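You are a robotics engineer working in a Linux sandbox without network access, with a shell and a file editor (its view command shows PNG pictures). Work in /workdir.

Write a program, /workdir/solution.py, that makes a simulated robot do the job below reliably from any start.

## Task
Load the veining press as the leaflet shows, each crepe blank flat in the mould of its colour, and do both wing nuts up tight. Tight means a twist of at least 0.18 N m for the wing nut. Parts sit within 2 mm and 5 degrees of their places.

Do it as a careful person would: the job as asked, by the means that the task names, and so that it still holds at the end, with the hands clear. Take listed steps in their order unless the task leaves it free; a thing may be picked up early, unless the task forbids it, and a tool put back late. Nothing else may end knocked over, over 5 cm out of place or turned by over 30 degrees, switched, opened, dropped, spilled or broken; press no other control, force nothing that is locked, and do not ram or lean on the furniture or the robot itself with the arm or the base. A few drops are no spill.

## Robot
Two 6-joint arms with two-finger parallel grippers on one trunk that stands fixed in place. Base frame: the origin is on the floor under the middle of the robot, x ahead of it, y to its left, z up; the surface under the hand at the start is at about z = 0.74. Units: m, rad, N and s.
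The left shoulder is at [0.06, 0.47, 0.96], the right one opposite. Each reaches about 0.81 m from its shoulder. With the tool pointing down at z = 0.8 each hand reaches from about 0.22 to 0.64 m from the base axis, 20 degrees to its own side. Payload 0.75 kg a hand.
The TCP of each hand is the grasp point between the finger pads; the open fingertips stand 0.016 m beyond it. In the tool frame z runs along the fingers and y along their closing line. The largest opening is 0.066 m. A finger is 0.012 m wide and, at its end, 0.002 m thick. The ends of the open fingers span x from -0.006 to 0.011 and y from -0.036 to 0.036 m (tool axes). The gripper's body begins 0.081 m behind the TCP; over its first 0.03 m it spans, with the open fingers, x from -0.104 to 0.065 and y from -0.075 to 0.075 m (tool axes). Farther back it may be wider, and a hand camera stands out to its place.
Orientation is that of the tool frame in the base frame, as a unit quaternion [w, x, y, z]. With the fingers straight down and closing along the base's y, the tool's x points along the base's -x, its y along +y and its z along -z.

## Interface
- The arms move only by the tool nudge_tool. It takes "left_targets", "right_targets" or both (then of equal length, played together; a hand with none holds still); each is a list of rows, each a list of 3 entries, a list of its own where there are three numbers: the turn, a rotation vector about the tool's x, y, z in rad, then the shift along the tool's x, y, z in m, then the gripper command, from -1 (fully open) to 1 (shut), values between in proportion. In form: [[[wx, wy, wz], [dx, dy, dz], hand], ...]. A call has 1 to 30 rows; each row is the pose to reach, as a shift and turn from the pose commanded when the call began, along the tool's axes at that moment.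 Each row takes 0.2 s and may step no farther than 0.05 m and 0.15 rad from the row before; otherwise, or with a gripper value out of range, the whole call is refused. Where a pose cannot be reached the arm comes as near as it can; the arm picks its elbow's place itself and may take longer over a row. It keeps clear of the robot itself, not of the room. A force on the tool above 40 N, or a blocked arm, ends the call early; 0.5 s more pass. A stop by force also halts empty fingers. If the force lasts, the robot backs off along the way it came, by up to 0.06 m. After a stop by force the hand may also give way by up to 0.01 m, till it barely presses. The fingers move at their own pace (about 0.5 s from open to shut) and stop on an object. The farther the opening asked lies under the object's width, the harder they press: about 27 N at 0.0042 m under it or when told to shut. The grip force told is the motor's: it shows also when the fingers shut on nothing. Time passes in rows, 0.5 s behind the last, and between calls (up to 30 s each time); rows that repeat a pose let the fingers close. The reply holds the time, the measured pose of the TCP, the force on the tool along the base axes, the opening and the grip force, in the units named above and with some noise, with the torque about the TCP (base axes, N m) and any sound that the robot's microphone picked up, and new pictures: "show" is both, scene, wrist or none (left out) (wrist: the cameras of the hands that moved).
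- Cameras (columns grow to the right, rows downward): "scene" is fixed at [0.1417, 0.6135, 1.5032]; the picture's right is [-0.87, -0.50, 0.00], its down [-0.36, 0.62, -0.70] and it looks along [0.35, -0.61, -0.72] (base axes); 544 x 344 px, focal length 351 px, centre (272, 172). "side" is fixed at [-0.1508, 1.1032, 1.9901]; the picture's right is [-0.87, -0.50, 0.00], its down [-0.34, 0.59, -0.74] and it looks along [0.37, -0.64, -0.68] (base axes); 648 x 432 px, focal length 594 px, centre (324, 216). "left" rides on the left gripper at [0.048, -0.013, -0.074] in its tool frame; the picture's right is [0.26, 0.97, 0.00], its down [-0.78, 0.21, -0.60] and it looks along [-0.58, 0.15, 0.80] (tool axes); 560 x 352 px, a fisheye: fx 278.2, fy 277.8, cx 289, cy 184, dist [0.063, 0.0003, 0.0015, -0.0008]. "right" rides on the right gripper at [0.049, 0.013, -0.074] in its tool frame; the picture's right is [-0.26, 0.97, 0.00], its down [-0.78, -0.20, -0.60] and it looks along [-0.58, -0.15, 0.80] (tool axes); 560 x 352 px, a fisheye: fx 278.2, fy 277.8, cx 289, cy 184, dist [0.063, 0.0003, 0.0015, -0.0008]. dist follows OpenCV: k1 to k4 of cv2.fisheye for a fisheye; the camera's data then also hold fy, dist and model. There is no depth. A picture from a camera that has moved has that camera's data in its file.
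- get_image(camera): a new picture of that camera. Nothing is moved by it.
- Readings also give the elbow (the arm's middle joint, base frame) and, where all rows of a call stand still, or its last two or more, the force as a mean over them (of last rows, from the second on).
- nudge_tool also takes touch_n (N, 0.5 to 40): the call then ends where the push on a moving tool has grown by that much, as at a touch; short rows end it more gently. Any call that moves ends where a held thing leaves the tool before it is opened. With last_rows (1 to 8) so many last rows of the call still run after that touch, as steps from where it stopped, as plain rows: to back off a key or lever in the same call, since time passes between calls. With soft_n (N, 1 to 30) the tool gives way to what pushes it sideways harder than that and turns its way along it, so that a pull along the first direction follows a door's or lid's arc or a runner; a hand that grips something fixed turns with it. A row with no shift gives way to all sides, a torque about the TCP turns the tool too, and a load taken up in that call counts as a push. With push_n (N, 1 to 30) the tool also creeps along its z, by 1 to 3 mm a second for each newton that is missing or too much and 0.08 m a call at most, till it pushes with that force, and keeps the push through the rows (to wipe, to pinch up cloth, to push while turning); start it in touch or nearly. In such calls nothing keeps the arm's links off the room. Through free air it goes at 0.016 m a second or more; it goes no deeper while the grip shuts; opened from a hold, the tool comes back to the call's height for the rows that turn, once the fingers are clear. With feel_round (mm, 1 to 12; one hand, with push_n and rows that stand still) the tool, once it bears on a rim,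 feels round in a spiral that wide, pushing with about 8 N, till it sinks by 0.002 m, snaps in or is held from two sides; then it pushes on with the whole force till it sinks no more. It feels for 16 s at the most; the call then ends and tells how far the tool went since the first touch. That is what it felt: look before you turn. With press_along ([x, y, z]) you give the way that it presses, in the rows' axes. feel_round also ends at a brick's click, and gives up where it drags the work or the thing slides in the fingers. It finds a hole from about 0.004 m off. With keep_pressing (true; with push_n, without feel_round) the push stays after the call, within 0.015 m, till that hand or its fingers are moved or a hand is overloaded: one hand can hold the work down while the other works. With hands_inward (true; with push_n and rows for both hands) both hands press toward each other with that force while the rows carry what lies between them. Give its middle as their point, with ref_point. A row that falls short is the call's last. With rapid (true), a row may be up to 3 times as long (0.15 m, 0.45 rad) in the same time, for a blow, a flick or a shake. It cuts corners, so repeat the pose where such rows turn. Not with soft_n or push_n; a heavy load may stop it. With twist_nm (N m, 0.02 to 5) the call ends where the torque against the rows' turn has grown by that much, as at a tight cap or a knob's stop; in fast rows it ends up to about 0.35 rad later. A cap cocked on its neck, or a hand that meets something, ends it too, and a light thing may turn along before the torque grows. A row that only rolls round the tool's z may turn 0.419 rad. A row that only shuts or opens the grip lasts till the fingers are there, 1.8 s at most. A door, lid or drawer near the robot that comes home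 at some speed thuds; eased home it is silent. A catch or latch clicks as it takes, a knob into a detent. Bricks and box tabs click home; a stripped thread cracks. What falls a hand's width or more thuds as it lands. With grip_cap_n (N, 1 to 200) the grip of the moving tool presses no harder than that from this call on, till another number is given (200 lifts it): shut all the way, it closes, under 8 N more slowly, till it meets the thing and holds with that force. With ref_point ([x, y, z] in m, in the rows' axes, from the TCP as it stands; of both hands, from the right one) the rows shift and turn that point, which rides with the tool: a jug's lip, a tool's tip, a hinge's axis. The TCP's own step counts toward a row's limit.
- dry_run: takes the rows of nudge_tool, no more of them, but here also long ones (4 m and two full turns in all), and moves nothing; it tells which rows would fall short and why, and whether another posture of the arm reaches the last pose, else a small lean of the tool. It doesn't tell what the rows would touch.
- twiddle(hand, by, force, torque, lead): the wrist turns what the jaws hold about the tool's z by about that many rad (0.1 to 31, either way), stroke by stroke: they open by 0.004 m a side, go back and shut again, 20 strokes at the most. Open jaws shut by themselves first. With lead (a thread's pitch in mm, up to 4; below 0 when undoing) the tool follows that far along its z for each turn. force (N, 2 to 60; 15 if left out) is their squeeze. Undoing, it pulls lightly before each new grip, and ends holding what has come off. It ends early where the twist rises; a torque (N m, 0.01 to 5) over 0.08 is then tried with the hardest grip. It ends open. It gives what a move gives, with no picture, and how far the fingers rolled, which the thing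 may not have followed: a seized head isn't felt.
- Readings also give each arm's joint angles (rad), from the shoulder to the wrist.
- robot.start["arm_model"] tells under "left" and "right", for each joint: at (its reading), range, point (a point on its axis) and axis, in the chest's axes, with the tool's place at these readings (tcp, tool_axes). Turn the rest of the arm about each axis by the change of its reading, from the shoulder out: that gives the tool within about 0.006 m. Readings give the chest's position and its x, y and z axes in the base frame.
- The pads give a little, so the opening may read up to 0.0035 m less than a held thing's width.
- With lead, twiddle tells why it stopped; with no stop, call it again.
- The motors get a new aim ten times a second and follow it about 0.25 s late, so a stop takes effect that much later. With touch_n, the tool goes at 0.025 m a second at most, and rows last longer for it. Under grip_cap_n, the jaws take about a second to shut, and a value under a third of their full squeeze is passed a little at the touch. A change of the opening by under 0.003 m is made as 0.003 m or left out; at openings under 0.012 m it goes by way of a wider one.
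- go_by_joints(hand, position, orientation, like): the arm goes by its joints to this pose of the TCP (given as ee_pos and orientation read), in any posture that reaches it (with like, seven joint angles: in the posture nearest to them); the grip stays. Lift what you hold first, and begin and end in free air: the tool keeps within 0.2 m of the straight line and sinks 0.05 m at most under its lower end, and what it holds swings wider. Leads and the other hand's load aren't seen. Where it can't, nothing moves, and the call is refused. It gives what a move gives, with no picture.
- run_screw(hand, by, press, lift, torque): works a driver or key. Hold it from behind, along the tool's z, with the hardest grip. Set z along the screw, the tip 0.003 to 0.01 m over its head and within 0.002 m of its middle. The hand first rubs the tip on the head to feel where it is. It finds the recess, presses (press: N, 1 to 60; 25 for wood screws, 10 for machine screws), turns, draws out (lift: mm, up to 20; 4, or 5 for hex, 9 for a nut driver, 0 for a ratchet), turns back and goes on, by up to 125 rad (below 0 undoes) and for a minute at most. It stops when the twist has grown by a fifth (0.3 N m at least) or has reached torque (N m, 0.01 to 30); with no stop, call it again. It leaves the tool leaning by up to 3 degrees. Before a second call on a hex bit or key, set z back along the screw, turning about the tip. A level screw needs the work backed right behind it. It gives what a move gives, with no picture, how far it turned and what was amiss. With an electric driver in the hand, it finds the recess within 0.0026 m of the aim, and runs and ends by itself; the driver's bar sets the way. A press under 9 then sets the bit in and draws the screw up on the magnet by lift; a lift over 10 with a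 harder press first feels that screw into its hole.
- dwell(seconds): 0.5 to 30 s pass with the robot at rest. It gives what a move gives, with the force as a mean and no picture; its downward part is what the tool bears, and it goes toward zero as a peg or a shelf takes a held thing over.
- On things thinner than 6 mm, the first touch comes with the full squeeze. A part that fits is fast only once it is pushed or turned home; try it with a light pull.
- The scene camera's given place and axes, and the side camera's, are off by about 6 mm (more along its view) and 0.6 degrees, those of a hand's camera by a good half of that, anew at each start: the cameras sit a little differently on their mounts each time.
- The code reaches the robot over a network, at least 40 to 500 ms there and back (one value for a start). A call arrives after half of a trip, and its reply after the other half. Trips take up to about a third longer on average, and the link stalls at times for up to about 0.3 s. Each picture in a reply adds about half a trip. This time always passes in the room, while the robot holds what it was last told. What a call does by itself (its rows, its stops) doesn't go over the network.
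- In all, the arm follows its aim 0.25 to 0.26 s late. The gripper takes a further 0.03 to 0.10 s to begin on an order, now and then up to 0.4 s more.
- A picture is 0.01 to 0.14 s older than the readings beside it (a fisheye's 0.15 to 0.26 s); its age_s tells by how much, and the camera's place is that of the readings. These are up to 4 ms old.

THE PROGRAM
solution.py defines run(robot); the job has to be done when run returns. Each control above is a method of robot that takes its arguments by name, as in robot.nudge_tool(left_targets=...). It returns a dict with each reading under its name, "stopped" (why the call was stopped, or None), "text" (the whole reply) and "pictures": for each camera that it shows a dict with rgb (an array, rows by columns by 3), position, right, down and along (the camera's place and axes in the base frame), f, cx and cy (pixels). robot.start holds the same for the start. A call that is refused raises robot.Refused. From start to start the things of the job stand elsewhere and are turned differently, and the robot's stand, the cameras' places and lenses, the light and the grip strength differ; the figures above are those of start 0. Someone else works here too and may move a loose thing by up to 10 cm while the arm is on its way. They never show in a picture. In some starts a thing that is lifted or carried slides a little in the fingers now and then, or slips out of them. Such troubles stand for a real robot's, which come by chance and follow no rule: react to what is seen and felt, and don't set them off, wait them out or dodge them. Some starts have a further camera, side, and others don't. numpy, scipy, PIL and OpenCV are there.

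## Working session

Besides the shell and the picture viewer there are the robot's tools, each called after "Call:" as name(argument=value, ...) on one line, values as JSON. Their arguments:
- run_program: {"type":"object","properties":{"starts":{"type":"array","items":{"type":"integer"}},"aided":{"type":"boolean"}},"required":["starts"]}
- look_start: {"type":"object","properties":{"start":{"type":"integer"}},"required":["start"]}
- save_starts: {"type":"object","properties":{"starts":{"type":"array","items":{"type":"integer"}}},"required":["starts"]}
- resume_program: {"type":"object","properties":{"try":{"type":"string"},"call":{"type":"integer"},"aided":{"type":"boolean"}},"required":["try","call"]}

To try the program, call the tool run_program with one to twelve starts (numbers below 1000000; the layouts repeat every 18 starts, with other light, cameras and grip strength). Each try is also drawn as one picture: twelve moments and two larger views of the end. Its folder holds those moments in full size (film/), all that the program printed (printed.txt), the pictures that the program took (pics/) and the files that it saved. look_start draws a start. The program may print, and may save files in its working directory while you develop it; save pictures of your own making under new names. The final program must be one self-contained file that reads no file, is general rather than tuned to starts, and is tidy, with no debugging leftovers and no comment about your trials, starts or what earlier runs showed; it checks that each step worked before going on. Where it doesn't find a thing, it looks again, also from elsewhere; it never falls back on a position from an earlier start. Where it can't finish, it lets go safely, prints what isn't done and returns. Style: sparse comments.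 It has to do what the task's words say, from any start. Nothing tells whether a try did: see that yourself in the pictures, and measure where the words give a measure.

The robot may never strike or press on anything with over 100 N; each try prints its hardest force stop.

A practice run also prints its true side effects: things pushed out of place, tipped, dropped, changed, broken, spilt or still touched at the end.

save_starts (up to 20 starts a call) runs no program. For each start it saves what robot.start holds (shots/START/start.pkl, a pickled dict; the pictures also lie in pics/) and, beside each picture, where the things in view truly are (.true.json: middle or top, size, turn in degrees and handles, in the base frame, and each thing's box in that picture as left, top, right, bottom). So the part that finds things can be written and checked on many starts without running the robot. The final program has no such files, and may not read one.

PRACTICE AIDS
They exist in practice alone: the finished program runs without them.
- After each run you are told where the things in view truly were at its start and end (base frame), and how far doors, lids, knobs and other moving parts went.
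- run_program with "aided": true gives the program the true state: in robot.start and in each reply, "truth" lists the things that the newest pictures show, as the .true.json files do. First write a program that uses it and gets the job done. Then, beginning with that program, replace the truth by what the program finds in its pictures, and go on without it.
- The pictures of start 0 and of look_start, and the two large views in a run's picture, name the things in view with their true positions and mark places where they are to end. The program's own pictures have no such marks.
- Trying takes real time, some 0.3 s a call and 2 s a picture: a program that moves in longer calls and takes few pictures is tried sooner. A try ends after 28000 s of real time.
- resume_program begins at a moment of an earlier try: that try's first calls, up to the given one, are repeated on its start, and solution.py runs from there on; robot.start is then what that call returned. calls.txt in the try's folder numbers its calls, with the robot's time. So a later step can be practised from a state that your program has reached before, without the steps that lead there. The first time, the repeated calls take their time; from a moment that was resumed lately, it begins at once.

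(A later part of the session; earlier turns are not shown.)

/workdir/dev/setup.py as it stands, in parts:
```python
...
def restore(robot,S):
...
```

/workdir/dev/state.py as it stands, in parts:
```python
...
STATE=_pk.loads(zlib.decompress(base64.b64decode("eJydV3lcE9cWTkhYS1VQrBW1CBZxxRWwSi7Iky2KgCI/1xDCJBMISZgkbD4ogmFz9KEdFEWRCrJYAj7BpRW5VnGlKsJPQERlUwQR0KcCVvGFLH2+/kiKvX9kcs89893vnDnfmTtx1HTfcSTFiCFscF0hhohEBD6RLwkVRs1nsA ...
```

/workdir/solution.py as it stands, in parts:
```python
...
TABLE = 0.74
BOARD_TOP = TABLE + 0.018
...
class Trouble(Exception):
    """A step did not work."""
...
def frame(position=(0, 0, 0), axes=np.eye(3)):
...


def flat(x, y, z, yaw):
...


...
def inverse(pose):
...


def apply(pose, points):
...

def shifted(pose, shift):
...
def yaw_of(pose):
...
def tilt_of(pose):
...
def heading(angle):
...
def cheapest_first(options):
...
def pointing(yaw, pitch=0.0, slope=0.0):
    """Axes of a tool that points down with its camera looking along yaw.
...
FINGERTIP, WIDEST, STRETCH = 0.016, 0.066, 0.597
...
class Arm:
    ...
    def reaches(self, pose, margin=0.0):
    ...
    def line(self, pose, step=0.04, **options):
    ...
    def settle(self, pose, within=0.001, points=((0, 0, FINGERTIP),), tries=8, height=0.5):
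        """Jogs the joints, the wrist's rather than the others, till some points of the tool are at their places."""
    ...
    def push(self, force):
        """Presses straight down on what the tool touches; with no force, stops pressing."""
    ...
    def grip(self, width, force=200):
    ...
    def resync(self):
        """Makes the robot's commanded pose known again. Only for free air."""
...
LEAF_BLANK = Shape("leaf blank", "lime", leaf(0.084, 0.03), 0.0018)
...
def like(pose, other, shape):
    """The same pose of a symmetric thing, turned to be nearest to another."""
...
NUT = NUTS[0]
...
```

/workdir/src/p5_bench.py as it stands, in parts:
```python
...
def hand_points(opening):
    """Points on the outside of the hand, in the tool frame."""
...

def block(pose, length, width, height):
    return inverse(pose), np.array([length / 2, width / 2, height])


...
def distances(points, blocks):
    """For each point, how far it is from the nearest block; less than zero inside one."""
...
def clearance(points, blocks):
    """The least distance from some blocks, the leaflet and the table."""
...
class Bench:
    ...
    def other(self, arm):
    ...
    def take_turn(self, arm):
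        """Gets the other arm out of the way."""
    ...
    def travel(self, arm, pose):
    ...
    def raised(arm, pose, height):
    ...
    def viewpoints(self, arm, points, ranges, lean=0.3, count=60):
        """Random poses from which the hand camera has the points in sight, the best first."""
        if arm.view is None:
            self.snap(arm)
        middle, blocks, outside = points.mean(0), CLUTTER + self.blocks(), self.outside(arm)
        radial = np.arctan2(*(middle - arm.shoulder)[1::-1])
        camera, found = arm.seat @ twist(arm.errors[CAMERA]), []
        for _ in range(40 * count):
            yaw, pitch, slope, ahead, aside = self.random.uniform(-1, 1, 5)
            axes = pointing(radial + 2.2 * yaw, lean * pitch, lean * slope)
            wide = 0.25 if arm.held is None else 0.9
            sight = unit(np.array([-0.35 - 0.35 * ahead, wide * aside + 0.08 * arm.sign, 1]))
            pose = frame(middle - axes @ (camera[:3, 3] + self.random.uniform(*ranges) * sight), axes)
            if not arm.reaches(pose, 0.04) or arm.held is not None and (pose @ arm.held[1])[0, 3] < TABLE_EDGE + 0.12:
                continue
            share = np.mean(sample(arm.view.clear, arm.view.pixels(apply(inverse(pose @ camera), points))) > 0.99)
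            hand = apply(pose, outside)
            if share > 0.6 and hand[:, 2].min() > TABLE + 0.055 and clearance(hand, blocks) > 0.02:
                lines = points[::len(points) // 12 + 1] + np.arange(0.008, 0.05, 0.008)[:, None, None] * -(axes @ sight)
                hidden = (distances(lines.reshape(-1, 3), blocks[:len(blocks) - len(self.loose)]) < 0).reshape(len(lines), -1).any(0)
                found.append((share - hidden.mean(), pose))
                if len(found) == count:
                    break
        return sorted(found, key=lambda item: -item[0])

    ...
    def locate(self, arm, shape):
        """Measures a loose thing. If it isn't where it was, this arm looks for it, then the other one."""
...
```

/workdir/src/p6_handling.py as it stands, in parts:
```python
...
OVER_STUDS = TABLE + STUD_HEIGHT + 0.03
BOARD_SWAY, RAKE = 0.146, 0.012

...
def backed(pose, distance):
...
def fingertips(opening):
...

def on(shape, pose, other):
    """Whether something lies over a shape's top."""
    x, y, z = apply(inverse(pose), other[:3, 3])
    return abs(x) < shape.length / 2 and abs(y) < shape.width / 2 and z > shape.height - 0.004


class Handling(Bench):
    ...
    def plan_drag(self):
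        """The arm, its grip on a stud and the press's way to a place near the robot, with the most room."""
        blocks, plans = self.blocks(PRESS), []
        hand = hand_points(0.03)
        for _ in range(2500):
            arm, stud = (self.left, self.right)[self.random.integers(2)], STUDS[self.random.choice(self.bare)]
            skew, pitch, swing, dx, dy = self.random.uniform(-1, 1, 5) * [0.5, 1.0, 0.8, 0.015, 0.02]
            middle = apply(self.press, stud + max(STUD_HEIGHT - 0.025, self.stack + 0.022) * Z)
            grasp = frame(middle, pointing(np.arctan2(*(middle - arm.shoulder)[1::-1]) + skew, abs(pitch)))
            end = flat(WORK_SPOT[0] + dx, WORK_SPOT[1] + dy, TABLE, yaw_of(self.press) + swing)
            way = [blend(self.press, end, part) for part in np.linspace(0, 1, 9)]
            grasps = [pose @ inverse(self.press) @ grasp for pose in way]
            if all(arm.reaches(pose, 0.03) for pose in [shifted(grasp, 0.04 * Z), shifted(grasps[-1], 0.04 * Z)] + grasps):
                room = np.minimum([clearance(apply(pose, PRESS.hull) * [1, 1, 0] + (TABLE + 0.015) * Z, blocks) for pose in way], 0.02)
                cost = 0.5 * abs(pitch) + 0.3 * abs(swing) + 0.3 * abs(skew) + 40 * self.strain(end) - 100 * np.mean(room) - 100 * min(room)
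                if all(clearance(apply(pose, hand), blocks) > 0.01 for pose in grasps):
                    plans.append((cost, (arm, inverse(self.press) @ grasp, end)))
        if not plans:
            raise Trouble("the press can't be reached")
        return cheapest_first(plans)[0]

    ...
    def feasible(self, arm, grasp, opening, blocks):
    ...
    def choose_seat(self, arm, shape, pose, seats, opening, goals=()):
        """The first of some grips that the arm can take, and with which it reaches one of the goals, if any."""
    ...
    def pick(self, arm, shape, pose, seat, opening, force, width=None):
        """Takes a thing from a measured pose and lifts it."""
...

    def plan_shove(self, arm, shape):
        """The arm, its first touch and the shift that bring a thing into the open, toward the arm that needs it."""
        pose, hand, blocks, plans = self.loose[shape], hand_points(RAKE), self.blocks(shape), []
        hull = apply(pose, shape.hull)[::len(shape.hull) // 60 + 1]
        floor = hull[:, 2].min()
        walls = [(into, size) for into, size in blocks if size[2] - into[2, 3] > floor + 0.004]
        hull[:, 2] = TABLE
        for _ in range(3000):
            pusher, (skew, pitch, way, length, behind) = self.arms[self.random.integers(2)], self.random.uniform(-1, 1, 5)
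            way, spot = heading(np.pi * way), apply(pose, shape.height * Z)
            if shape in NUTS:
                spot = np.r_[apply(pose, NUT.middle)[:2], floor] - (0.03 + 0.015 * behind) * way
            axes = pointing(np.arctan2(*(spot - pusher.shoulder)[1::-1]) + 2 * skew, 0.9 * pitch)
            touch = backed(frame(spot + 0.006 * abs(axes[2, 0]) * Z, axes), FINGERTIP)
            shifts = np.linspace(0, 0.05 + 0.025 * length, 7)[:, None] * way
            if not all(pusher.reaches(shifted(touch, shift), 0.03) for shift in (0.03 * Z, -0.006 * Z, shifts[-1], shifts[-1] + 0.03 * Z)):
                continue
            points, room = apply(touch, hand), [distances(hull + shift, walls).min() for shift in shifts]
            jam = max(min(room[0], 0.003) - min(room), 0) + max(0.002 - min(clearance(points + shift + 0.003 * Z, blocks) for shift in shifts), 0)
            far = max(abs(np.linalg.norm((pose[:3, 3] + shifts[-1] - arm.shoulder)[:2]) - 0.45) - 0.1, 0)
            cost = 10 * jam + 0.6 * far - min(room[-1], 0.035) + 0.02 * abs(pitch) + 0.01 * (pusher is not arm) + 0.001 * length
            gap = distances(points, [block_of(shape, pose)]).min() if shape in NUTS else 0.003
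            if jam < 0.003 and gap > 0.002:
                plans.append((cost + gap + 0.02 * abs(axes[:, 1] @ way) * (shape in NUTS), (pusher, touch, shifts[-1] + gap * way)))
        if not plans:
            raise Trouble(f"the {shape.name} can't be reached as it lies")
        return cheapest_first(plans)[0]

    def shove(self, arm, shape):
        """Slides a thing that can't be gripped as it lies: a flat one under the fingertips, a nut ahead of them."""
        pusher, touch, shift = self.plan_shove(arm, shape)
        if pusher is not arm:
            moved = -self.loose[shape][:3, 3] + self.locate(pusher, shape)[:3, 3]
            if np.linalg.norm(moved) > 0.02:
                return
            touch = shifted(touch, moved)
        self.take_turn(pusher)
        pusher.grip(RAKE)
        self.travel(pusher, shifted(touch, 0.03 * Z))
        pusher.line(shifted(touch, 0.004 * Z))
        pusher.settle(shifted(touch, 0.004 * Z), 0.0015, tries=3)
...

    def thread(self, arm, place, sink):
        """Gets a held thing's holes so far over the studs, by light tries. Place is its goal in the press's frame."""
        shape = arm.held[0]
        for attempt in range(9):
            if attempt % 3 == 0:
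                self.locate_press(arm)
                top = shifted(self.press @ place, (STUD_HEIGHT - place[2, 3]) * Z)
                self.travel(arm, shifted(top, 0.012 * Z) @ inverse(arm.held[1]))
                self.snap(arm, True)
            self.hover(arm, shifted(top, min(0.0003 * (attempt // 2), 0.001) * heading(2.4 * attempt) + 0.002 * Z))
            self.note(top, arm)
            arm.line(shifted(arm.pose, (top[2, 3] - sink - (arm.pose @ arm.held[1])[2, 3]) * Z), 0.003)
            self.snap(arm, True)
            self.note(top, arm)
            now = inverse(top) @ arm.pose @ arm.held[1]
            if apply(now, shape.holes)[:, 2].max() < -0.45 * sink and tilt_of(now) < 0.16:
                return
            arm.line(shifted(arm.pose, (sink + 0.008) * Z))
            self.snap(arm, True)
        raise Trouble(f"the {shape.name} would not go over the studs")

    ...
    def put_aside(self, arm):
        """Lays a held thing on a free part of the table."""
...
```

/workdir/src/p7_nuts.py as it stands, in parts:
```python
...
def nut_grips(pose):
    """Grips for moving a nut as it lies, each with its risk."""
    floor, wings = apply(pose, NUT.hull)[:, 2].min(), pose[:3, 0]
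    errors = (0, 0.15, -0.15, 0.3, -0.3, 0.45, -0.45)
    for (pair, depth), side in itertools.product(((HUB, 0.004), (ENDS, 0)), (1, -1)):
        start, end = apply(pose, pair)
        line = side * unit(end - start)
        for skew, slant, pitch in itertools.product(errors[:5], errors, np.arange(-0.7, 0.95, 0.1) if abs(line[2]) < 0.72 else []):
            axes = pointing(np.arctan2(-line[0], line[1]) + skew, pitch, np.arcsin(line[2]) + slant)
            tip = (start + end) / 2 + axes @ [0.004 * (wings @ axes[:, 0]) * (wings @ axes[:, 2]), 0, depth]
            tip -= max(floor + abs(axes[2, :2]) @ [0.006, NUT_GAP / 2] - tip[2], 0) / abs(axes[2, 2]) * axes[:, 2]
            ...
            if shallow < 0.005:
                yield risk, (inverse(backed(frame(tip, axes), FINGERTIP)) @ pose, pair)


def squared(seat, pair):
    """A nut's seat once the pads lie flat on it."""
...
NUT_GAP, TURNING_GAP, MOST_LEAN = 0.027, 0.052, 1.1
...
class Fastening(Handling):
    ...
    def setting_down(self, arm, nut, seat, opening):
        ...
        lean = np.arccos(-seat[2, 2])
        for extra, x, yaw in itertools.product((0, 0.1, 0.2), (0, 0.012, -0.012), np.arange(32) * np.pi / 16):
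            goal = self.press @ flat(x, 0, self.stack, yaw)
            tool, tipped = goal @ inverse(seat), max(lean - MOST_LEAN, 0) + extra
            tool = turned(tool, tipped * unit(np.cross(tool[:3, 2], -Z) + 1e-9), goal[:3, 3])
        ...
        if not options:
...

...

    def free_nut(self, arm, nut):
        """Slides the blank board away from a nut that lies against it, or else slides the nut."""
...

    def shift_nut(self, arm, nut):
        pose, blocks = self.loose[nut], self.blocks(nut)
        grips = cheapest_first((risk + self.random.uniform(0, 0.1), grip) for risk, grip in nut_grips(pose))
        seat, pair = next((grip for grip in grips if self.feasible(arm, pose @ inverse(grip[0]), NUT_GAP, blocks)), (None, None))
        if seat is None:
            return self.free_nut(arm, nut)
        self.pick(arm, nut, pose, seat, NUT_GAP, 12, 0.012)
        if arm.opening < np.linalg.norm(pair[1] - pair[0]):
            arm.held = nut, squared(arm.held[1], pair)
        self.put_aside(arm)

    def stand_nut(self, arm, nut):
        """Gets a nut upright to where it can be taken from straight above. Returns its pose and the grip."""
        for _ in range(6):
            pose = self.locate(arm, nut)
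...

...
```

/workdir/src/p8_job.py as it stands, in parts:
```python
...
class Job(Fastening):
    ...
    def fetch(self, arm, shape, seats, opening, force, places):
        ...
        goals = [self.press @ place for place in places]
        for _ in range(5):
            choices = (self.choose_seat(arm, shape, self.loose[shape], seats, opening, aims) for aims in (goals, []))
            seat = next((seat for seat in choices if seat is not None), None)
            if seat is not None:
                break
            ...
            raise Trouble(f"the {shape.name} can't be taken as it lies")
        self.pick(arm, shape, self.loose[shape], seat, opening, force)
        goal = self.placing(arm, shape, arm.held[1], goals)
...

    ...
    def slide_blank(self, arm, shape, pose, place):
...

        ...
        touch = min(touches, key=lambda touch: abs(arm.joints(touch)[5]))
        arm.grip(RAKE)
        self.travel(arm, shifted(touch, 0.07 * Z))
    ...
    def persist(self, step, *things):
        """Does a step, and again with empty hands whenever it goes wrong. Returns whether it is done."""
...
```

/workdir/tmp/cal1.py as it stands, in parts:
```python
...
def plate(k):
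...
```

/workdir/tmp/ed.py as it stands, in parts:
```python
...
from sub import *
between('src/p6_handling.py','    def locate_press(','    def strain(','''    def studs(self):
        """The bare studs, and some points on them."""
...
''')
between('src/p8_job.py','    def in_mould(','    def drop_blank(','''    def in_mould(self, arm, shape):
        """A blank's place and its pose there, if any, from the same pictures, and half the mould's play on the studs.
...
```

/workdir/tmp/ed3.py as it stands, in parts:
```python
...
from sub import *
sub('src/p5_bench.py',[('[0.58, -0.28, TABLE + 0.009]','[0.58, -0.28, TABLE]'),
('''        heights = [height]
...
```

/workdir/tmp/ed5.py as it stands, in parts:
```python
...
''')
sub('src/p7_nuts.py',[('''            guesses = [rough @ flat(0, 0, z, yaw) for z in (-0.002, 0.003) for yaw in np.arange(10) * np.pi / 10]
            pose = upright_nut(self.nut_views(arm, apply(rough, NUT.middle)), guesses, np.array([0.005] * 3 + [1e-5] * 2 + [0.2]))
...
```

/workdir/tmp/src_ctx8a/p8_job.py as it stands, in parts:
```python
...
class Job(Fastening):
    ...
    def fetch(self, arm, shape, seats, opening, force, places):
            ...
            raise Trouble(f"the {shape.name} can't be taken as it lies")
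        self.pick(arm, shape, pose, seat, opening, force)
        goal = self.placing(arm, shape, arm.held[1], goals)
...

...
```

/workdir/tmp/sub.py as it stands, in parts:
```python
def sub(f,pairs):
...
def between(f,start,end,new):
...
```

Call:
run_program(starts=[0,1,3,9,13,17], aided=true)

```text
start 0: the program ran to its end; ended at 2607 s after 1257 calls; force stops 0; side effects: none; picture: runs/066_start0/film.png
truly, at the start (base frame, m): veining press base middle [0.572, 0.012, 0.788], turned 27.0 degrees; leaf mould middle [0.555, 0.334, 0.773], turned -81.0 degrees; wired leaf blank middle [0.673, -0.246, 0.767], turned -100.0 degrees; petal mould middle [0.405, 0.311, 0.773], turned -81.0 degrees; wired petal blank middle [0.609, -0.234, 0.767], turned -100.0 degrees; cover mould middle [0.63, 0.346, 0.773], turned -81.0 degrees; pressure plate middle [0.48, 0.322, 0.773], turned -81.0 degrees; thick washer middle [0.487, -0.152, 0.767], turned -100.0 degrees; thick washer middle [0.466, -0.27, 0.767], turned -100.0 degrees; wing nut middle [0.637, -0.146, 0.766], turned -91.0 degrees; wing nut middle [0.545, -0.324, 0.766], turned 115.0 degrees; blank board middle [0.575, -0.228, 0.755], turned -100.0 degrees; blue linen napkin middle [0.527, -0.51, 0.76], its own corners [[0.514, -0.512, 0.741], [0.455, -0.566, 0.741], [0.544, -0.542, 0.787], [0.643, -0.487, 0.741]], 16% lying open
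truly, at the end (base frame, m): veining press base middle [0.301, -0.019, 0.788], turned -12.0 degrees; leaf mould middle [0.302, -0.02, 0.769], turned 168.0 degrees; wired leaf blank middle [0.301, -0.019, 0.773], turned -12.0 degrees; petal mould middle [0.301, -0.019, 0.783], turned 168.0 degrees; wired petal blank middle [0.301, -0.019, 0.787], turned -12.0 degrees; cover mould middle [0.301, -0.02, 0.797], turned 168.0 degrees; pressure plate middle [0.301, -0.02, 0.811], turned 168.0 degrees; thick washer middle [0.236, -0.006, 0.819], turned 35.0 degrees; thick washer middle [0.365, -0.033, 0.819], turned 73.0 degrees; wing nut middle [0.366, -0.033, 0.831], turned -10.0 degrees; wing nut middle [0.236, -0.006, 0.831], turned -3.0 degrees; blue linen napkin middle [0.527, -0.51, 0.76], its own corners [[0.514, -0.512, 0.741], [0.455, -0.566, 0.741], [0.544, -0.542, 0.787], [0.643, -0.487, 0.741]], 16% lying open; mould board middle [0.517, 0.328, 0.753], turned -81.0 degrees; blank board middle [0.571, -0.225, 0.755], turned -105.0 degrees; yellow t-shirt middle [0.568, 0.668, 0.775], its own corners (two of the hem, then the upper outer ends) [[0.628, 0.693, 0.741], [0.578, 0.646, 0.741], [0.464, 0.68, 0.742], [0.544, 0.708, 0.741]], the middle of its top edge [0.553, 0.689, 0.817], 17% lying open
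Trouble: the leaf blank is not under the fingers
Trouble: the leaf blank is not under the fingers
Trouble: the wing nut is not in the fingers as it was
Done.

start 1: the program ran to its end; ended at 2201 s after 1120 calls; force stops 0; side effects: none; picture: runs/066_start1/film.png
truly, at the start (base frame, m): veining press base middle [0.534, 0.103, 0.788], turned -11.0 degrees; leaf mould middle [0.564, 0.377, 0.773], turned -86.0 degrees; wired leaf blank middle [0.682, -0.205, 0.767], turned -90.0 degrees; petal mould middle [0.412, 0.366, 0.773], turned -86.0 degrees; wired petal blank middle [0.617, -0.205, 0.767], turned -90.0 degrees; cover mould middle [0.64, 0.383, 0.773], turned -86.0 degrees; pressure plate middle [0.488, 0.371, 0.773], turned -86.0 degrees; thick washer middle [0.481, -0.145, 0.767], turned -90.0 degrees; thick washer middle [0.482, -0.265, 0.767], turned -90.0 degrees; wing nut middle [0.532, -0.089, 0.75], turned 25.0 degrees; wing nut middle [0.51, -0.302, 0.766], turned -11.0 degrees; blank board middle [0.582, -0.205, 0.755], turned -90.0 degrees; blue linen napkin middle [0.527, -0.51, 0.76], its own corners [[0.515, -0.512, 0.741], [0.455, -0.566, 0.741], [0.544, -0.542, 0.787], [0.643, -0.487, 0.741]], 16% lying open
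truly, at the end (base frame, m): veining press base middle [0.309, -0.018, 0.788], turned -29.0 degrees; leaf mould middle [0.309, -0.018, 0.769], turned 151.0 degrees; wired leaf blank middle [0.309, -0.018, 0.773], turned -29.0 degrees; petal mould middle [0.309, -0.018, 0.783], turned 151.0 degrees; wired petal blank middle [0.309, -0.018, 0.787], turned -29.0 degrees; cover mould middle [0.309, -0.018, 0.797], turned 151.0 degrees; pressure plate middle [0.308, -0.018, 0.811], turned 151.0 degrees; thick washer middle [0.251, 0.014, 0.819], turned 65.0 degrees; thick washer middle [0.366, -0.05, 0.819], turned 48.0 degrees; wing nut middle [0.366, -0.05, 0.831], turned 148.0 degrees; wing nut middle [0.251, 0.014, 0.831], turned 2.0 degrees; mould board middle [0.526, 0.374, 0.753], turned -86.0 degrees; blue linen napkin middle [0.527, -0.51, 0.76], its own corners [[0.515, -0.512, 0.741], [0.455, -0.566, 0.741], [0.544, -0.542, 0.787], [0.643, -0.487, 0.741]], 16% lying open; blank board middle [0.578, -0.205, 0.755], turned -94.0 degrees; yellow t-shirt middle [0.568, 0.668, 0.775], its own corners (two of the hem, then the upper outer ends) [[0.628, 0.693, 0.741], [0.577, 0.646, 0.741], [0.464, 0.68, 0.742], [0.544, 0.708, 0.741]], the middle of its top edge [0.552, 0.689, 0.817], 17% lying open
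Done.

start 3: the program ran to its end; ended at 3966 s after 1545 calls; force stops 0; side effects: none; picture: runs/066_start3/film.png
truly, at the start (base frame, m): veining press base middle [0.501, -0.02, 0.788], turned -9.0 degrees; leaf mould middle [0.571, 0.293, 0.773], turned -73.0 degrees; wired leaf blank middle [0.687, -0.331, 0.767], turned -92.0 degrees; petal mould middle [0.426, 0.248, 0.773], turned -73.0 degrees; wired petal blank middle [0.622, -0.329, 0.767], turned -92.0 degrees; cover mould middle [0.644, 0.316, 0.773], turned -73.0 degrees; pressure plate middle [0.499, 0.27, 0.773], turned -73.0 degrees; thick washer middle [0.489, -0.265, 0.767], turned -92.0 degrees; thick washer middle [0.486, -0.385, 0.767], turned -92.0 degrees; wing nut middle [0.619, -0.454, 0.748], turned 7.0 degrees; wing nut middle [0.556, -0.352, 0.766], turned -143.0 degrees; blank board middle [0.587, -0.328, 0.755], turned -92.0 degrees; blue linen napkin middle [0.527, -0.61, 0.76], its own corners [[0.514, -0.612, 0.741], [0.455, -0.666, 0.741], [0.544, -0.642, 0.787], [0.643, -0.587, 0.741]], 16% lying open; mould board middle [0.535, 0.282, 0.753], turned -73.0 degrees
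truly, at the end (base frame, m): veining press base middle [0.318, -0.003, 0.788], turned -24.0 degrees; leaf mould middle [0.318, -0.003, 0.769], turned 156.0 degrees; wired leaf blank middle [0.296, 0.115, 0.741], turned -51.0 degrees; petal mould middle [0.426, 0.248, 0.773], turned -73.0 degrees; wired petal blank middle [0.571, -0.344, 0.767], turned -95.0 degrees; cover mould middle [0.644, 0.316, 0.773], turned -73.0 degrees; pressure plate middle [0.499, 0.27, 0.773], turned -73.0 degrees; thick washer middle [0.432, -0.392, 0.767], turned -95.0 degrees; wing nut middle [0.612, -0.465, 0.748], turned 9.0 degrees; wing nut middle [0.506, -0.362, 0.766], turned -147.0 degrees; blank board middle [0.536, -0.341, 0.755], turned -95.0 degrees; mould board middle [0.535, 0.282, 0.753], turned -73.0 degrees; yellow t-shirt middle [0.568, 0.568, 0.775], its own corners (two of the hem, then the upper outer ends) [[0.628, 0.593, 0.741], [0.578, 0.546, 0.741], [0.464, 0.58, 0.742], [0.544, 0.608, 0.741]], the middle of its top edge [0.553, 0.589, 0.817], 17% lying open; blue linen napkin middle [0.527, -0.61, 0.76], its own corners [[0.514, -0.612, 0.741], [0.455, -0.666, 0.741], [0.544, -0.642, 0.787], [0.643, -0.587, 0.741]], 16% lying open
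Trouble: the right arm was stopped on its way
Trouble: the leaf blank can't be taken as it lies
Trouble: the leaf blank can't be taken as it lies
Trouble: the leaf blank can't be taken as it lies
Trouble: the leaf blank can't be taken as it lies
Trouble: the leaf blank can't be taken as it lies
Trouble: the leaf blank can't be taken as it lies
Trouble: the leaf blank can't be taken as it lies
Trouble: the leaf blank can't be taken as it lies
Trouble: the leaf blank can't be taken as it lies
Trouble: the leaf blank can't be taken as it lies
Trouble: the leaf blank can't be taken as it lies
Not done: leaf blank, petal mould, petal blank, cover mould, pressure plate, first washer, second washer, first wing nut, second wing nut, check of the first wing nut, blank board back in its place

start 9: the program ran to its end; ended at 1781 s after 866 calls; force stops 0; side effects: none; picture: runs/066_start9/film.png
truly, at the start (base frame, m): veining press base middle [0.526, 0.013, 0.788], turned -151.0 degrees; leaf mould middle [0.56, 0.256, 0.773], turned -96.0 degrees; wired leaf blank middle [0.678, -0.264, 0.767], turned -92.0 degrees; petal mould middle [0.409, 0.273, 0.773], turned -96.0 degrees; wired petal blank middle [0.613, -0.262, 0.767], turned -92.0 degrees; cover mould middle [0.636, 0.248, 0.773], turned -96.0 degrees; pressure plate middle [0.485, 0.264, 0.773], turned -96.0 degrees; thick washer middle [0.48, -0.198, 0.767], turned -92.0 degrees; thick washer middle [0.476, -0.318, 0.767], turned -92.0 degrees; wing nut middle [0.679, -0.136, 0.747], turned -23.0 degrees; wing nut middle [0.556, -0.337, 0.766], turned -55.0 degrees; blank board middle [0.578, -0.261, 0.755], turned -92.0 degrees; mould board middle [0.523, 0.26, 0.753],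 turned -96.0 degrees; blue linen napkin middle [0.527, -0.56, 0.76], its own corners [[0.514, -0.562, 0.741], [0.455, -0.616, 0.741], [0.544, -0.592, 0.787], [0.643, -0.537, 0.741]], 16% lying open
truly, at the end (base frame, m): veining press base middle [0.32, -0.005, 0.788], turned 170.0 degrees; leaf mould middle [0.319, -0.006, 0.769], turned 170.0 degrees; wired leaf blank middle [0.319, -0.005, 0.773], turned -10.0 degrees; petal mould middle [0.32, -0.005, 0.783], turned 170.0 degrees; wired petal blank middle [0.321, -0.005, 0.787], turned -10.0 degrees; cover mould middle [0.319, -0.005, 0.797], turned 170.0 degrees; pressure plate middle [0.32, -0.006, 0.811], turned 170.0 degrees; thick washer middle [0.255, 0.006, 0.819], turned 66.0 degrees; thick washer middle [0.385, -0.017, 0.819], turned 51.0 degrees; wing nut middle [0.72, -0.132, 0.747], turned -41.0 degrees; wing nut middle [0.509, -0.355, 0.766], turned -43.0 degrees; blank board middle [0.514, -0.276, 0.755], turned -80.0 degrees; blue linen napkin middle [0.527, -0.56, 0.76], its own corners [[0.514, -0.562, 0.741], [0.455, -0.616, 0.741], [0.544, -0.592, 0.787], [0.643, -0.537, 0.741]], 16% lying open; mould board middle [0.523, 0.26, 0.753], turned -96.0 degrees; yellow t-shirt middle [0.568, 0.618, 0.775], its own corners (two of the hem, then the upper outer ends) [[0.628, 0.643, 0.741], [0.578, 0.596, 0.741], [0.464, 0.63, 0.742], [0.544, 0.658, 0.741]], the middle of its top edge [0.553, 0.639, 0.817], 17% lying open
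Trouble: the wing nut can't be reached as it lies
Trouble: the wing nut can't be reached as it lies
Trouble: the wing nut can't be reached as it lies
Trouble: the wing nut can't be reached as it lies
Trouble: the wing nut can't be reached as it lies
Trouble: the wing nut can't be reached as it lies
Trouble: the wing nut can't be reached as it lies
Trouble: the wing nut can't be reached as it lies
Trouble: the wing nut can't be reached as it lies
Trouble: the wing nut can't be reached as it lies
Trouble: the wing nut can't be reached as it lies
Trouble: the wing nut can't be reached as it lies
Not done: first wing nut, second wing nut, check of the first wing nut, blank board back in its place

start 13: the program ran to its end; ended at 2175 s after 1121 calls; force stops 0; side effects: none; picture: runs/066_start13/film.png
truly, at the start (base frame, m): veining press base middle [0.551, 0.013, 0.788], turned 16.0 degrees; leaf mould middle [0.552, 0.257, 0.773], turned -109.0 degrees; wired leaf blank middle [0.686, -0.342, 0.767], turned -92.0 degrees; petal mould middle [0.408, 0.307, 0.773], turned -109.0 degrees; wired petal blank middle [0.621, -0.34, 0.767], turned -92.0 degrees; cover mould middle [0.624, 0.232, 0.773], turned -109.0 degrees; pressure plate middle [0.48, 0.282, 0.773], turned -109.0 degrees; thick washer middle [0.488, -0.275, 0.767], turned -92.0 degrees; thick washer middle [0.484, -0.395, 0.767], turned -92.0 degrees; wing nut middle [0.613, -0.428, 0.766], turned 155.0 degrees; wing nut middle [0.561, -0.333, 0.766], turned 82.0 degrees; blank board middle [0.586, -0.339, 0.755], turned -92.0 degrees; mould board middle [0.516, 0.269, 0.753], turned -109.0 degrees
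truly, at the end (base frame, m): veining press base middle [0.316, -0.005, 0.788], turned -14.0 degrees; leaf mould middle [0.316, -0.004, 0.769], turned 166.0 degrees; wired leaf blank middle [0.316, -0.004, 0.773], turned -14.0 degrees; petal mould middle [0.316, -0.004, 0.783], turned 166.0 degrees; wired petal blank middle [0.315, -0.004, 0.787], turned -15.0 degrees; cover mould middle [0.316, -0.005, 0.797], turned 166.0 degrees; pressure plate middle [0.315, -0.005, 0.811], turned 166.0 degrees; thick washer middle [0.253, 0.012, 0.819], turned 67.0 degrees; thick washer middle [0.38, -0.021, 0.819], turned 46.0 degrees; wing nut middle [0.38, -0.021, 0.831], turned -14.0 degrees; wing nut middle [0.252, 0.012, 0.831], turned 1.0 degrees; mould board middle [0.516, 0.269, 0.753], turned -109.0 degrees; blank board middle [0.582, -0.339, 0.755], turned -96.0 degrees; yellow t-shirt middle [0.568, 0.568, 0.775], its own corners (two of the hem, then the upper outer ends) [[0.628, 0.593, 0.741], [0.578, 0.546, 0.741], [0.464, 0.58, 0.742], [0.544, 0.608, 0.741]], the middle of its top edge [0.552, 0.589, 0.817], 17% lying open; blue linen napkin middle [0.527, -0.61, 0.76], its own corners [[0.515, -0.612, 0.741], [0.455, -0.666, 0.741], [0.544, -0.642, 0.787], [0.643, -0.587, 0.741]], 16% lying open
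Done.

start 17: the program ran to its end; ended at 2449 s after 1230 calls; force stops 0; side effects: none; picture: runs/066_start17/film.png
truly, at the start (base frame, m): veining press base middle [0.496, -0.015, 0.788], turned 132.0 degrees; leaf mould middle [0.604, 0.244, 0.773], turned -88.0 degrees; wired leaf blank middle [0.674, -0.346, 0.767], turned -99.0 degrees; petal mould middle [0.452, 0.238, 0.773], turned -88.0 degrees; wired petal blank middle [0.61, -0.335, 0.767], turned -99.0 degrees; cover mould middle [0.68, 0.246, 0.773], turned -88.0 degrees; pressure plate middle [0.528, 0.241, 0.773], turned -88.0 degrees; thick washer middle [0.486, -0.254, 0.767], turned -99.0 degrees; thick washer middle [0.467, -0.373, 0.767], turned -99.0 degrees; wing nut middle [0.476, -0.189, 0.748], turned -147.0 degrees; wing nut middle [0.551, -0.414, 0.766], turned -145.0 degrees; blank board middle [0.575, -0.33, 0.755], turned -99.0 degrees; mould board middle [0.566, 0.242, 0.753], turned -88.0 degrees; blue linen napkin middle [0.527, -0.61, 0.76], its own corners [[0.514, -0.612, 0.741], [0.455, -0.666, 0.741], [0.544, -0.642, 0.787], [0.643, -0.587, 0.741]], 16% lying open
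truly, at the end (base frame, m): veining press base middle [0.306, -0.013, 0.788], turned 165.0 degrees; leaf mould middle [0.307, -0.012, 0.769], turned 165.0 degrees; wired leaf blank middle [0.307, -0.012, 0.773], turned -15.0 degrees; petal mould middle [0.306, -0.013, 0.783], turned 165.0 degrees; wired petal blank middle [0.306, -0.013, 0.787], turned -15.0 degrees; cover mould middle [0.306, -0.013, 0.797], turned 165.0 degrees; pressure plate middle [0.306, -0.013, 0.811], turned 165.0 degrees; thick washer middle [0.37, -0.03, 0.819], turned 63.0 degrees; wing nut middle [0.37, -0.03, 0.831], turned -37.0 degrees; wing nut middle [0.243, 0.004, 0.831], turned -11.0 degrees; blank board middle [0.574, -0.33, 0.755], turned -101.0 degrees; yellow t-shirt middle [0.568, 0.568, 0.775], its own corners (two of the hem, then the upper outer ends) [[0.628, 0.593, 0.741], [0.578, 0.546, 0.741], [0.464, 0.58, 0.742], [0.544, 0.608, 0.741]], the middle of its top edge [0.553, 0.589, 0.817], 17% lying open; blue linen napkin middle [0.527, -0.61, 0.76], its own corners [[0.514, -0.612, 0.741], [0.455, -0.666, 0.741], [0.544, -0.642, 0.787], [0.643, -0.587, 0.741]], 16% lying open; mould board middle [0.566, 0.242, 0.753], turned -88.0 degrees
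Trouble: a wing nut is not between the fingers
Done.
```

```bash
cd /workdir; grep -n -A40 'stack_plate_leaf_mould OK' runs/066_start3/dbg.txt | cut -c1-170; echo; grep -n -A24 'put_washer_1 OK' runs/066_start9/dbg.txt | cut -c1-170
```

```text
40: 602 #254 == stack_plate_leaf_mould OK
41- 618 #260 measure right leaf blank -> (635.8 -344.1 766.9 yaw -94.6 tilt 0.8 roll 0)
42- 618 #260 pick leaf blank at (635.8 -344.1 766.9 yaw -94.6 tilt 0.8 roll 0) toolz [-0.01 -0.   -1.  ] tooly [ 1.   -0.08 -0.01] seat [ 0.  0. 14.]
43- 638 #273    held leaf blank m 0.84 moved [ 0.15  0.83 -1.   -0.83  0.92  0.1 ]
44- 638 #273    picked open 29.6 vs plan [ 0.33  0.13 -0.13 -0.64  0.92  0.2 ]
45- 643 #274   STOP right stopped in row 16 (right hand): the held thing left the tool; the commanded pose is now the measured one
46- 644 #275 measure right leaf mould TROUBLE the right arm was stopped on its way
47- 644 #275 !! TROUBLE the right arm was stopped on its way
48- 649 #279 recover right -> None
49- 659 #285 measure right leaf blank -> None
50- 675 #292 measure right leaf blank -> (423.9 35.9 740.3 yaw -31.2 tilt 0.4 roll -0)
51- 675 #292 find right leaf blank -> (423.9 35.9 740.3 yaw -31.2 tilt 0.4 roll -0)
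52- 675 #292 shove leaf blank left toolz [ 0. -0. -1.] by [-42.68  43.95   0.  ]
53- 699 #299 measure left leaf blank -> (423.9 36.1 739.9 yaw -31.0 tilt 0.9 roll 1)
54- 734 #317 measure right leaf blank -> (393.6 68.2 740.2 yaw -31.4 tilt 1.8 roll 1)
55- 734 #317 shove leaf blank left toolz [-0.01 -0.   -1.  ] by [-45.55  23.5    0.  ]
56- 760 #324 measure left leaf blank -> (393.9 68.1 740.1 yaw -31.4 tilt 0.9 roll 1)
57- 802 #341 measure right leaf blank -> (362.7 86.9 740.4 yaw -31.0 tilt 1.4 roll 1)
58- 802 #341 shove leaf blank left toolz [-0.03 -0.02 -1.  ] by [-47.12  16.71   0.  ]
59- 832 #348 measure left leaf blank -> (362.6 86.7 740.4 yaw -30.8 tilt 0.8 roll 0)
60- 873 #364 measure right leaf blank -> (331.7 100.6 739.8 yaw -31.1 tilt 1.4 roll -1)
61- 873 #364 shove leaf blank left toolz [ 0.01  0.   -1.  ] by [ 25.08 -17.54   0.  ]
62- 905 #373 measure left leaf blank -> (331.5 100.5 740.9 yaw -30.9 tilt 0.1 roll -0)
63- 943 #389 measure right leaf blank -> (353.2 82.4 739.9 yaw -30.2 tilt 0.9 roll -0)
64- 943 #389 shove leaf blank left toolz [ 0.04  0.06 -1.  ] by [-40.23  22.19   0.  ]
65- 971 #396 measure left leaf blank -> (353.3 82.4 740.6 yaw -30.4 tilt 0.3 roll 0)
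66-1004 #412 measure right leaf blank -> (324.6 97.8 740.3 yaw -31.8 tilt 1.0 roll -0)
67-1004 #412 !! TROUBLE the leaf blank can't be taken as it lies
68-1008 #415 recover right -> None
69-1017 #420 measure right leaf blank -> (324.5 97.7 740.2 yaw -31.8 tilt 1.1 roll 0)
70-1017 #420 shove leaf blank left toolz [-0.05 -0.   -1.  ] by [30.75 -7.02  0.  ]
71-1046 #427 measure left leaf blank -> (324.4 97.4 740.7 yaw -31.8 tilt 0.1 roll 0)
72-1078 #443 measure right leaf blank -> (349.9 89.1 740.4 yaw -31.7 tilt 1.5 roll 0)
73-1078 #443 shove leaf blank left toolz [-0.02 -0.02 -1.  ] by [-29.6   13.21   0.  ]
74-1108 #450 measure left leaf blank -> (350.3 88.7 740.5 yaw -31.7 tilt 0.8 roll 0)
75-1149 #467 measure right leaf blank -> (331.0 101.2 739.3 yaw -32.0 tilt 1.5 roll -1)
76-1149 #467 shove leaf blank left toolz [-0.04 -0.02 -1.  ] by [-29.2    8.84   0.  ]
77-1181 #474 measure left leaf blank -> (330.8 100.5 740.4 yaw -32.1 tilt 0.7 roll -1)
78-1218 #490 measure right leaf blank -> (312.4 107.6 740.0 yaw -32.2 tilt 1.1 roll 0)
79-1218 #490 shove leaf blank right toolz [ 0.21  0.19 -0.96] by [ 50.93 -23.93   0.  ]
80-1260 #505 measure right leaf blank -> (336.3 97.6 740.1 yaw -32.5 tilt 1.2 roll -0)

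115:1235 #616 == put_washer_1 OK
116-1253 #622 measure right wing nut -> (669.5 -149.3 753.2 yaw 156.2 tilt 122.0 roll 0)
117-1265 #626 measure right blank board -> (526.4 -279.2 740.0 yaw -83.9 tilt 0.0 roll 0)
118-1279 #635 drag right -> (-22.8 7.6 3.5 yaw -0.2 tilt 0.7 roll -0)
119-1287 #640 measure right blank board -> (507.4 -279.8 740.0 yaw -80.3 tilt 0.0 roll 0)
120-1301 #646 measure right wing nut -> (670.1 -149.2 752.5 yaw 155.8 tilt 122.0 roll -0)
121-1301 #646 shove wing nut right toolz [ 0.49  0.39 -0.78] by [-26.61  45.04   0.  ]
122-1342 #665 measure right wing nut -> (656.6 -122.6 753.6 yaw 144.8 tilt 122.0 roll -0)
123-1342 #665 shove wing nut right toolz [ 0.38  0.47 -0.8 ] by [ 22.82 -26.06   0.  ]
124-1382 #684 measure right wing nut -> (670.4 -138.4 752.8 yaw 138.8 tilt 122.0 roll -0)
125-1382 #684 shove wing nut right toolz [ 0.57  0.12 -0.81] by [ 30.44 -11.31   0.  ]
126-1421 #703 measure right wing nut -> (682.8 -140.6 753.6 yaw 140.5 tilt 122.0 roll -0)
127-1421 #703 shove wing nut right toolz [ 0.7   0.1  -0.71] by [ 45.32 -10.51   0.  ]
128-1458 #721 measure right wing nut -> (699.7 -143.5 753.6 yaw 142.3 tilt 122.0 roll -0)
129-1458 #721 !! TROUBLE the wing nut can't be reached as it lies
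130-1466 #724 recover right -> None
131-1481 #731 measure right wing nut -> (700.1 -143.7 753.3 yaw 142.4 tilt 122.0 roll -0)
132-1481 #731 !! TROUBLE the wing nut can't be reached as it lies
133-1487 #734 recover right -> None
134-1503 #741 measure right wing nut -> (700.2 -143.7 752.9 yaw 142.1 tilt 122.0 roll 0)
135-1503 #741 !! TROUBLE the wing nut can't be reached as it lies
136-1512 #744 recover right -> None
137-1528 #752 measure right wing nut -> (700.1 -143.2 753.4 yaw 142.4 tilt 122.0 roll -0)
138-1528 #752 shove wing nut right toolz [ 0.67  0.19 -0.72] by [35.19 -9.92  0.  ]
139-1572 #770 measure right wing nut -> (708.8 -144.0 753.7 yaw 138.7 tilt 122.0 roll -0)
```

```bash
cd /workdir; python3 - <<'E'
import sys;sys.path.insert(0,'tmp')
from sub import *
between('src/p6_handling.py','    def plan_shove(','    def thread(','''    def plan_shove(self, arm, shape):
        """The arm, its first touch and the shift that bring a thing into the open, toward the arm that needs it."""
        pose, hand, blocks, plans = self.loose[shape], hand_points(SLIDING_GAP), self.blocks(shape), []
        hull, spot = apply(pose, shape.hull)[::len(shape.hull) // 60 + 1], apply(pose, shape.height * Z)
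        walls = [(into, size) for into, size in blocks if size[2] - into[2, 3] > hull[:, 2].min() + 0.004]
        hull[:, 2] = TABLE
        for _ in range(3000):
            pusher, (skew, pitch, way, length) = self.arms[self.random.integers(2)], self.random.uniform(-1, 1, 4)
            axes = pointing(bearing(pusher, spot) + 2 * skew, 0.9 * pitch)
            touch = backed(frame(spot + 0.006 * abs(axes[2, 0]) * Z, axes), FINGERTIP)
            shifts = np.linspace(0, 0.06 + 0.035 * length, 7)[:, None] * heading(np.pi * way)
            ends = (0.03 * Z, -0.006 * Z, shifts[-1], shifts[-1] + 0.03 * Z)
            if not all(pusher.reaches(shifted(touch, shift), 0.03) for shift in ends):
                continue
            room = [distances(hull + shift, walls).min() for shift in shifts]
            hand_room = min(clearance(apply(touch, hand) + shift + 0.003 * Z, blocks) for shift in shifts)
            jam = max(min(room[0], 0.003) - min(room), 0) + max(0.002 - hand_room, 0)
            far = max(abs(np.linalg.norm((spot + shifts[-1] - arm.shoulder)[:2]) - 0.45) - 0.1, 0)
            cost = 10 * jam + 0.6 * far - min(room[-1], 0.035) + 0.02 * abs(pitch) + 0.01 * (pusher is not arm)
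            if jam < 0.003:
                plans.append((cost + 0.001 * length, (pusher, touch, shifts[-1])))
        if not plans:
            raise Trouble(f"the {shape.name} can't be reached as it lies")
        return cheapest_first(plans)[0]

    def shove(self, arm, shape):
        """Slides a flat thing that can't be gripped as it lies, under the fingertips."""
        pusher, touch, shift = self.plan_shove(arm, shape)
        if pusher is not arm:
            moved = -self.loose[shape][:3, 3] + self.locate(pusher, shape)[:3, 3]
            if np.linalg.norm(moved) > 0.02:
                return
            touch = shifted(touch, moved)
        self.take_turn(pusher)
        pusher.grip(SLIDING_GAP)
        self.travel(pusher, shifted(touch, 0.03 * Z))
        pusher.line(shifted(touch, 0.004 * Z))
        pusher.settle(shifted(touch, 0.004 * Z), 0.0015, tries=3)
        pusher.line(shifted(touch, -0.005 * Z), 0.003)
        pusher.push(4)
        pusher.line(shifted(pusher.pose, shift), 0.005)
        pusher.push(0)
        self.loose[shape] = shifted(self.loose[shape], 0.8 * (pusher.pose - touch)[:3, 3] * [1, 1, 0])
        pusher.line(shifted(pusher.pose, 0.01 * Z), 0.004)
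        pusher.line(self.raised(pusher, pusher.target, OVER_STUDS))
        pusher.grip(WIDEST)

''')
sub('src/p6_handling.py',[("BOARD_SWAY, RAKE = 0.146, 0.012","BOARD_SWAY, SLIDING_GAP = 0.146, 0.012"),
("pointing(np.arctan2(*(middle - arm.shoulder)[1::-1]) + skew, abs(pitch))","pointing(bearing(arm, middle) + skew, abs(pitch))"),
('''def on(shape, pose, other):''','''def laid_flat(pose):
    """A measured pose made level, if it about lies on the table or the blank board."""
    for floor in (TABLE, BOARD_TOP):
        if abs(pose[2, 3] - floor) < 0.002 and tilt_of(pose) < 0.08:
            return flat(*pose[:2, 3], floor, yaw_of(pose))
    return pose


def on(shape, pose, other):''')])
sub('src/p5_bench.py',[("        radial = np.arctan2(*(middle - arm.shoulder)[1::-1])\n",""),("pointing(radial + 2.2 * yaw","pointing(bearing(arm, middle) + 2.2 * yaw"),
('''def block(pose, length''','''def bearing(arm, point):
    return np.arctan2(*(point - arm.shoulder)[1::-1])


def block(pose, length''')])
sub('src/p8_job.py',[("arm.grip(RAKE)","arm.grip(SLIDING_GAP)"),
('''        for _ in range(5):
            choices = (self.choose_seat(arm, shape, self.loose[shape], seats, opening, aims) for aims in (goals, []))
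''','''        for _ in range(5):
            pose = laid_flat(self.loose[shape])
            choices = (self.choose_seat(arm, shape, pose, seats, opening, aims) for aims in (goals, []))
'''),("self.pick(arm, shape, self.loose[shape], seat, opening, force)","self.pick(arm, shape, pose, seat, opening, force)")])
between('src/p7_nuts.py','    def free_nut(','    def stand_nut(','''    def shift_nut(self, arm, nut):
        """Takes a nut as it lies, if need be with the other arm, and puts it on the pressure plate."""
        pose, blocks = self.loose[nut], self.blocks(nut)
        for holder, grips in itertools.product((arm, self.other(arm)), (nut_grips, rough_grips)):
            for seat, opening, pair in cheapest_first((risk + self.random.uniform(0, 0.1), grip) for risk, grip in grips(pose)):
                if self.feasible(holder, pose @ inverse(seat), opening, blocks):
                    pose = pose if holder is arm else like(self.locate(holder, nut), pose, nut)
                    self.pick(holder, nut, pose, seat, opening, 12, 0.012)
                    if pair is not None and holder.opening < np.linalg.norm(pair[1] - pair[0]):
                        holder.held = nut, squared(holder.held[1], pair)
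                    return self.put_aside(holder)
        raise Trouble("a wing nut can't be reached as it lies")

''')
sub('src/p7_nuts.py',[("yield risk, (inverse(backed(frame(tip, axes), FINGERTIP)) @ pose, pair)\n","""yield risk, (inverse(backed(frame(tip, axes), FINGERTIP)) @ pose, NUT_GAP, pair)


def rough_grips(pose):
    \"\"\"Grips about a nut's middle from any side, each with its risk. The nut may turn as the fingers shut.\"\"\"
    hull, middle = apply(pose, NUT.hull), apply(pose, NUT.middle)
    for yaw, pitch in itertools.product(np.arange(32) * np.pi / 16, np.arange(-0.7, 0.95, 0.1)):
        axes = pointing(yaw, pitch)
        width = 2 * abs((hull - middle) @ axes[:, 1]).max()
        tip = middle + (hull[:, 2].min() + 0.006 * abs(axes[2, 0]) - middle[2]) / axes[2, 2] * axes[:, 2]
        yield 40 * width + 0.3 * abs(pitch), (inverse(backed(frame(tip, axes), FINGERTIP)) @ pose, width + 0.008, None)
"""),
("itertools.product((0, 0.1, 0.2), (0, 0.012, -0.012)","itertools.product((0, 0.1, 0.2, 0.6, 1.0), (0, 0.012, -0.012)"),
("tool, tipped = goal @ inverse(seat), max(lean - MOST_LEAN, 0) + extra","tool, tipped = goal @ inverse(seat), min(max(lean - MOST_LEAN, 0) + extra, lean + 0.2)")])
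E
cat > dev/e40.py <<'E'
@guarded
def run(robot):
    J=restore(robot,STATE);arm=J.right;arm.resync();J.parked={J.left}
    J.loose[LEAF_BLANK]=flat(.424,.036,TABLE,-.54)
    J.persist(J.lay_blank,LEAF_BLANK)
E
ls runs/066_start3/*.pkl; python3 tmp/emb.py runs/066_start3/stack_plate_leaf_mould.pkl; ./build.sh dev/dbg.py dev/setup.py dev/state.py dev/e40.py; grep -c . solution.py
```

```text
runs/066_start3/bring_board.pkl
runs/066_start3/bring_press.pkl
runs/066_start3/join_arms.pkl
runs/066_start3/lay_blank_leaf_blank.pkl
runs/066_start3/log.pkl
runs/066_start3/note_nuts.pkl
runs/066_start3/stack_plate_leaf_mould.pkl
runs/066_start3/survey_left.pkl
runs/066_start3/survey_right.pkl
runs/066_start3/withdraw.pkl
1900
```

Call:
resume_program(try="066_start3", call=292, aided=true)

```text
start 3: the program ran to its end; ended at 4228 s after 1289 calls; force stops 0; side effects: none; picture: runs/067_start3/film.png
truly, at the start (base frame, m): veining press base middle [0.501, -0.02, 0.788], turned -9.0 degrees; leaf mould middle [0.571, 0.293, 0.773], turned -73.0 degrees; wired leaf blank middle [0.687, -0.331, 0.767], turned -92.0 degrees; petal mould middle [0.426, 0.248, 0.773], turned -73.0 degrees; wired petal blank middle [0.622, -0.329, 0.767], turned -92.0 degrees; cover mould middle [0.644, 0.316, 0.773], turned -73.0 degrees; pressure plate middle [0.499, 0.27, 0.773], turned -73.0 degrees; thick washer middle [0.489, -0.265, 0.767], turned -92.0 degrees; thick washer middle [0.486, -0.385, 0.767], turned -92.0 degrees; wing nut middle [0.619, -0.454, 0.748], turned 7.0 degrees; wing nut middle [0.556, -0.352, 0.766], turned -143.0 degrees; blank board middle [0.587, -0.328, 0.755], turned -92.0 degrees; blue linen napkin middle [0.527, -0.61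, 0.76], its own corners [[0.514, -0.612, 0.741], [0.455, -0.666, 0.741], [0.544, -0.642, 0.787], [0.643, -0.587, 0.741]], 16% lying open; mould board middle [0.535, 0.282, 0.753], turned -73.0 degrees
truly, at the end (base frame, m): veining press base middle [0.318, -0.003, 0.788], turned -24.0 degrees; leaf mould middle [0.319, -0.003, 0.769], turned 156.0 degrees; wired leaf blank middle [0.338, 0.1, 0.741], turned -57.0 degrees; petal mould middle [0.426, 0.248, 0.773], turned -73.0 degrees; wired petal blank middle [0.571, -0.344, 0.767], turned -95.0 degrees; cover mould middle [0.644, 0.316, 0.773], turned -73.0 degrees; pressure plate middle [0.499, 0.27, 0.773], turned -73.0 degrees; thick washer middle [0.432, -0.392, 0.767], turned -95.0 degrees; wing nut middle [0.612, -0.465, 0.748], turned 9.0 degrees; wing nut middle [0.506, -0.362, 0.766], turned -147.0 degrees; mould board middle [0.535, 0.282, 0.753], turned -73.0 degrees; yellow t-shirt middle [0.568, 0.568, 0.775], its own corners (two of the hem, then the upper outer ends) [[0.628, 0.593, 0.741], [0.578, 0.546, 0.741], [0.464, 0.58, 0.742], [0.544, 0.608, 0.741]], the middle of its top edge [0.553, 0.589, 0.817], 17% lying open; blank board middle [0.536, -0.341, 0.755], turned -95.0 degrees
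Trouble: the left arm was stopped on its way
Trouble: the leaf blank can't be taken as it lies
Trouble: the leaf blank can't be taken as it lies
Trouble: the leaf blank can't be taken as it lies
Trouble: the leaf blank can't be taken as it lies
Trouble: the leaf blank can't be taken as it lies
Trouble: the leaf blank can't be taken as it lies
Trouble: the leaf blank can't be taken as it lies
Trouble: the leaf blank can't be taken as it lies
Trouble: the leaf blank can't be taken as it lies
Trouble: the leaf blank can't be taken as it lies
Trouble: the leaf blank can't be taken as it lies
```

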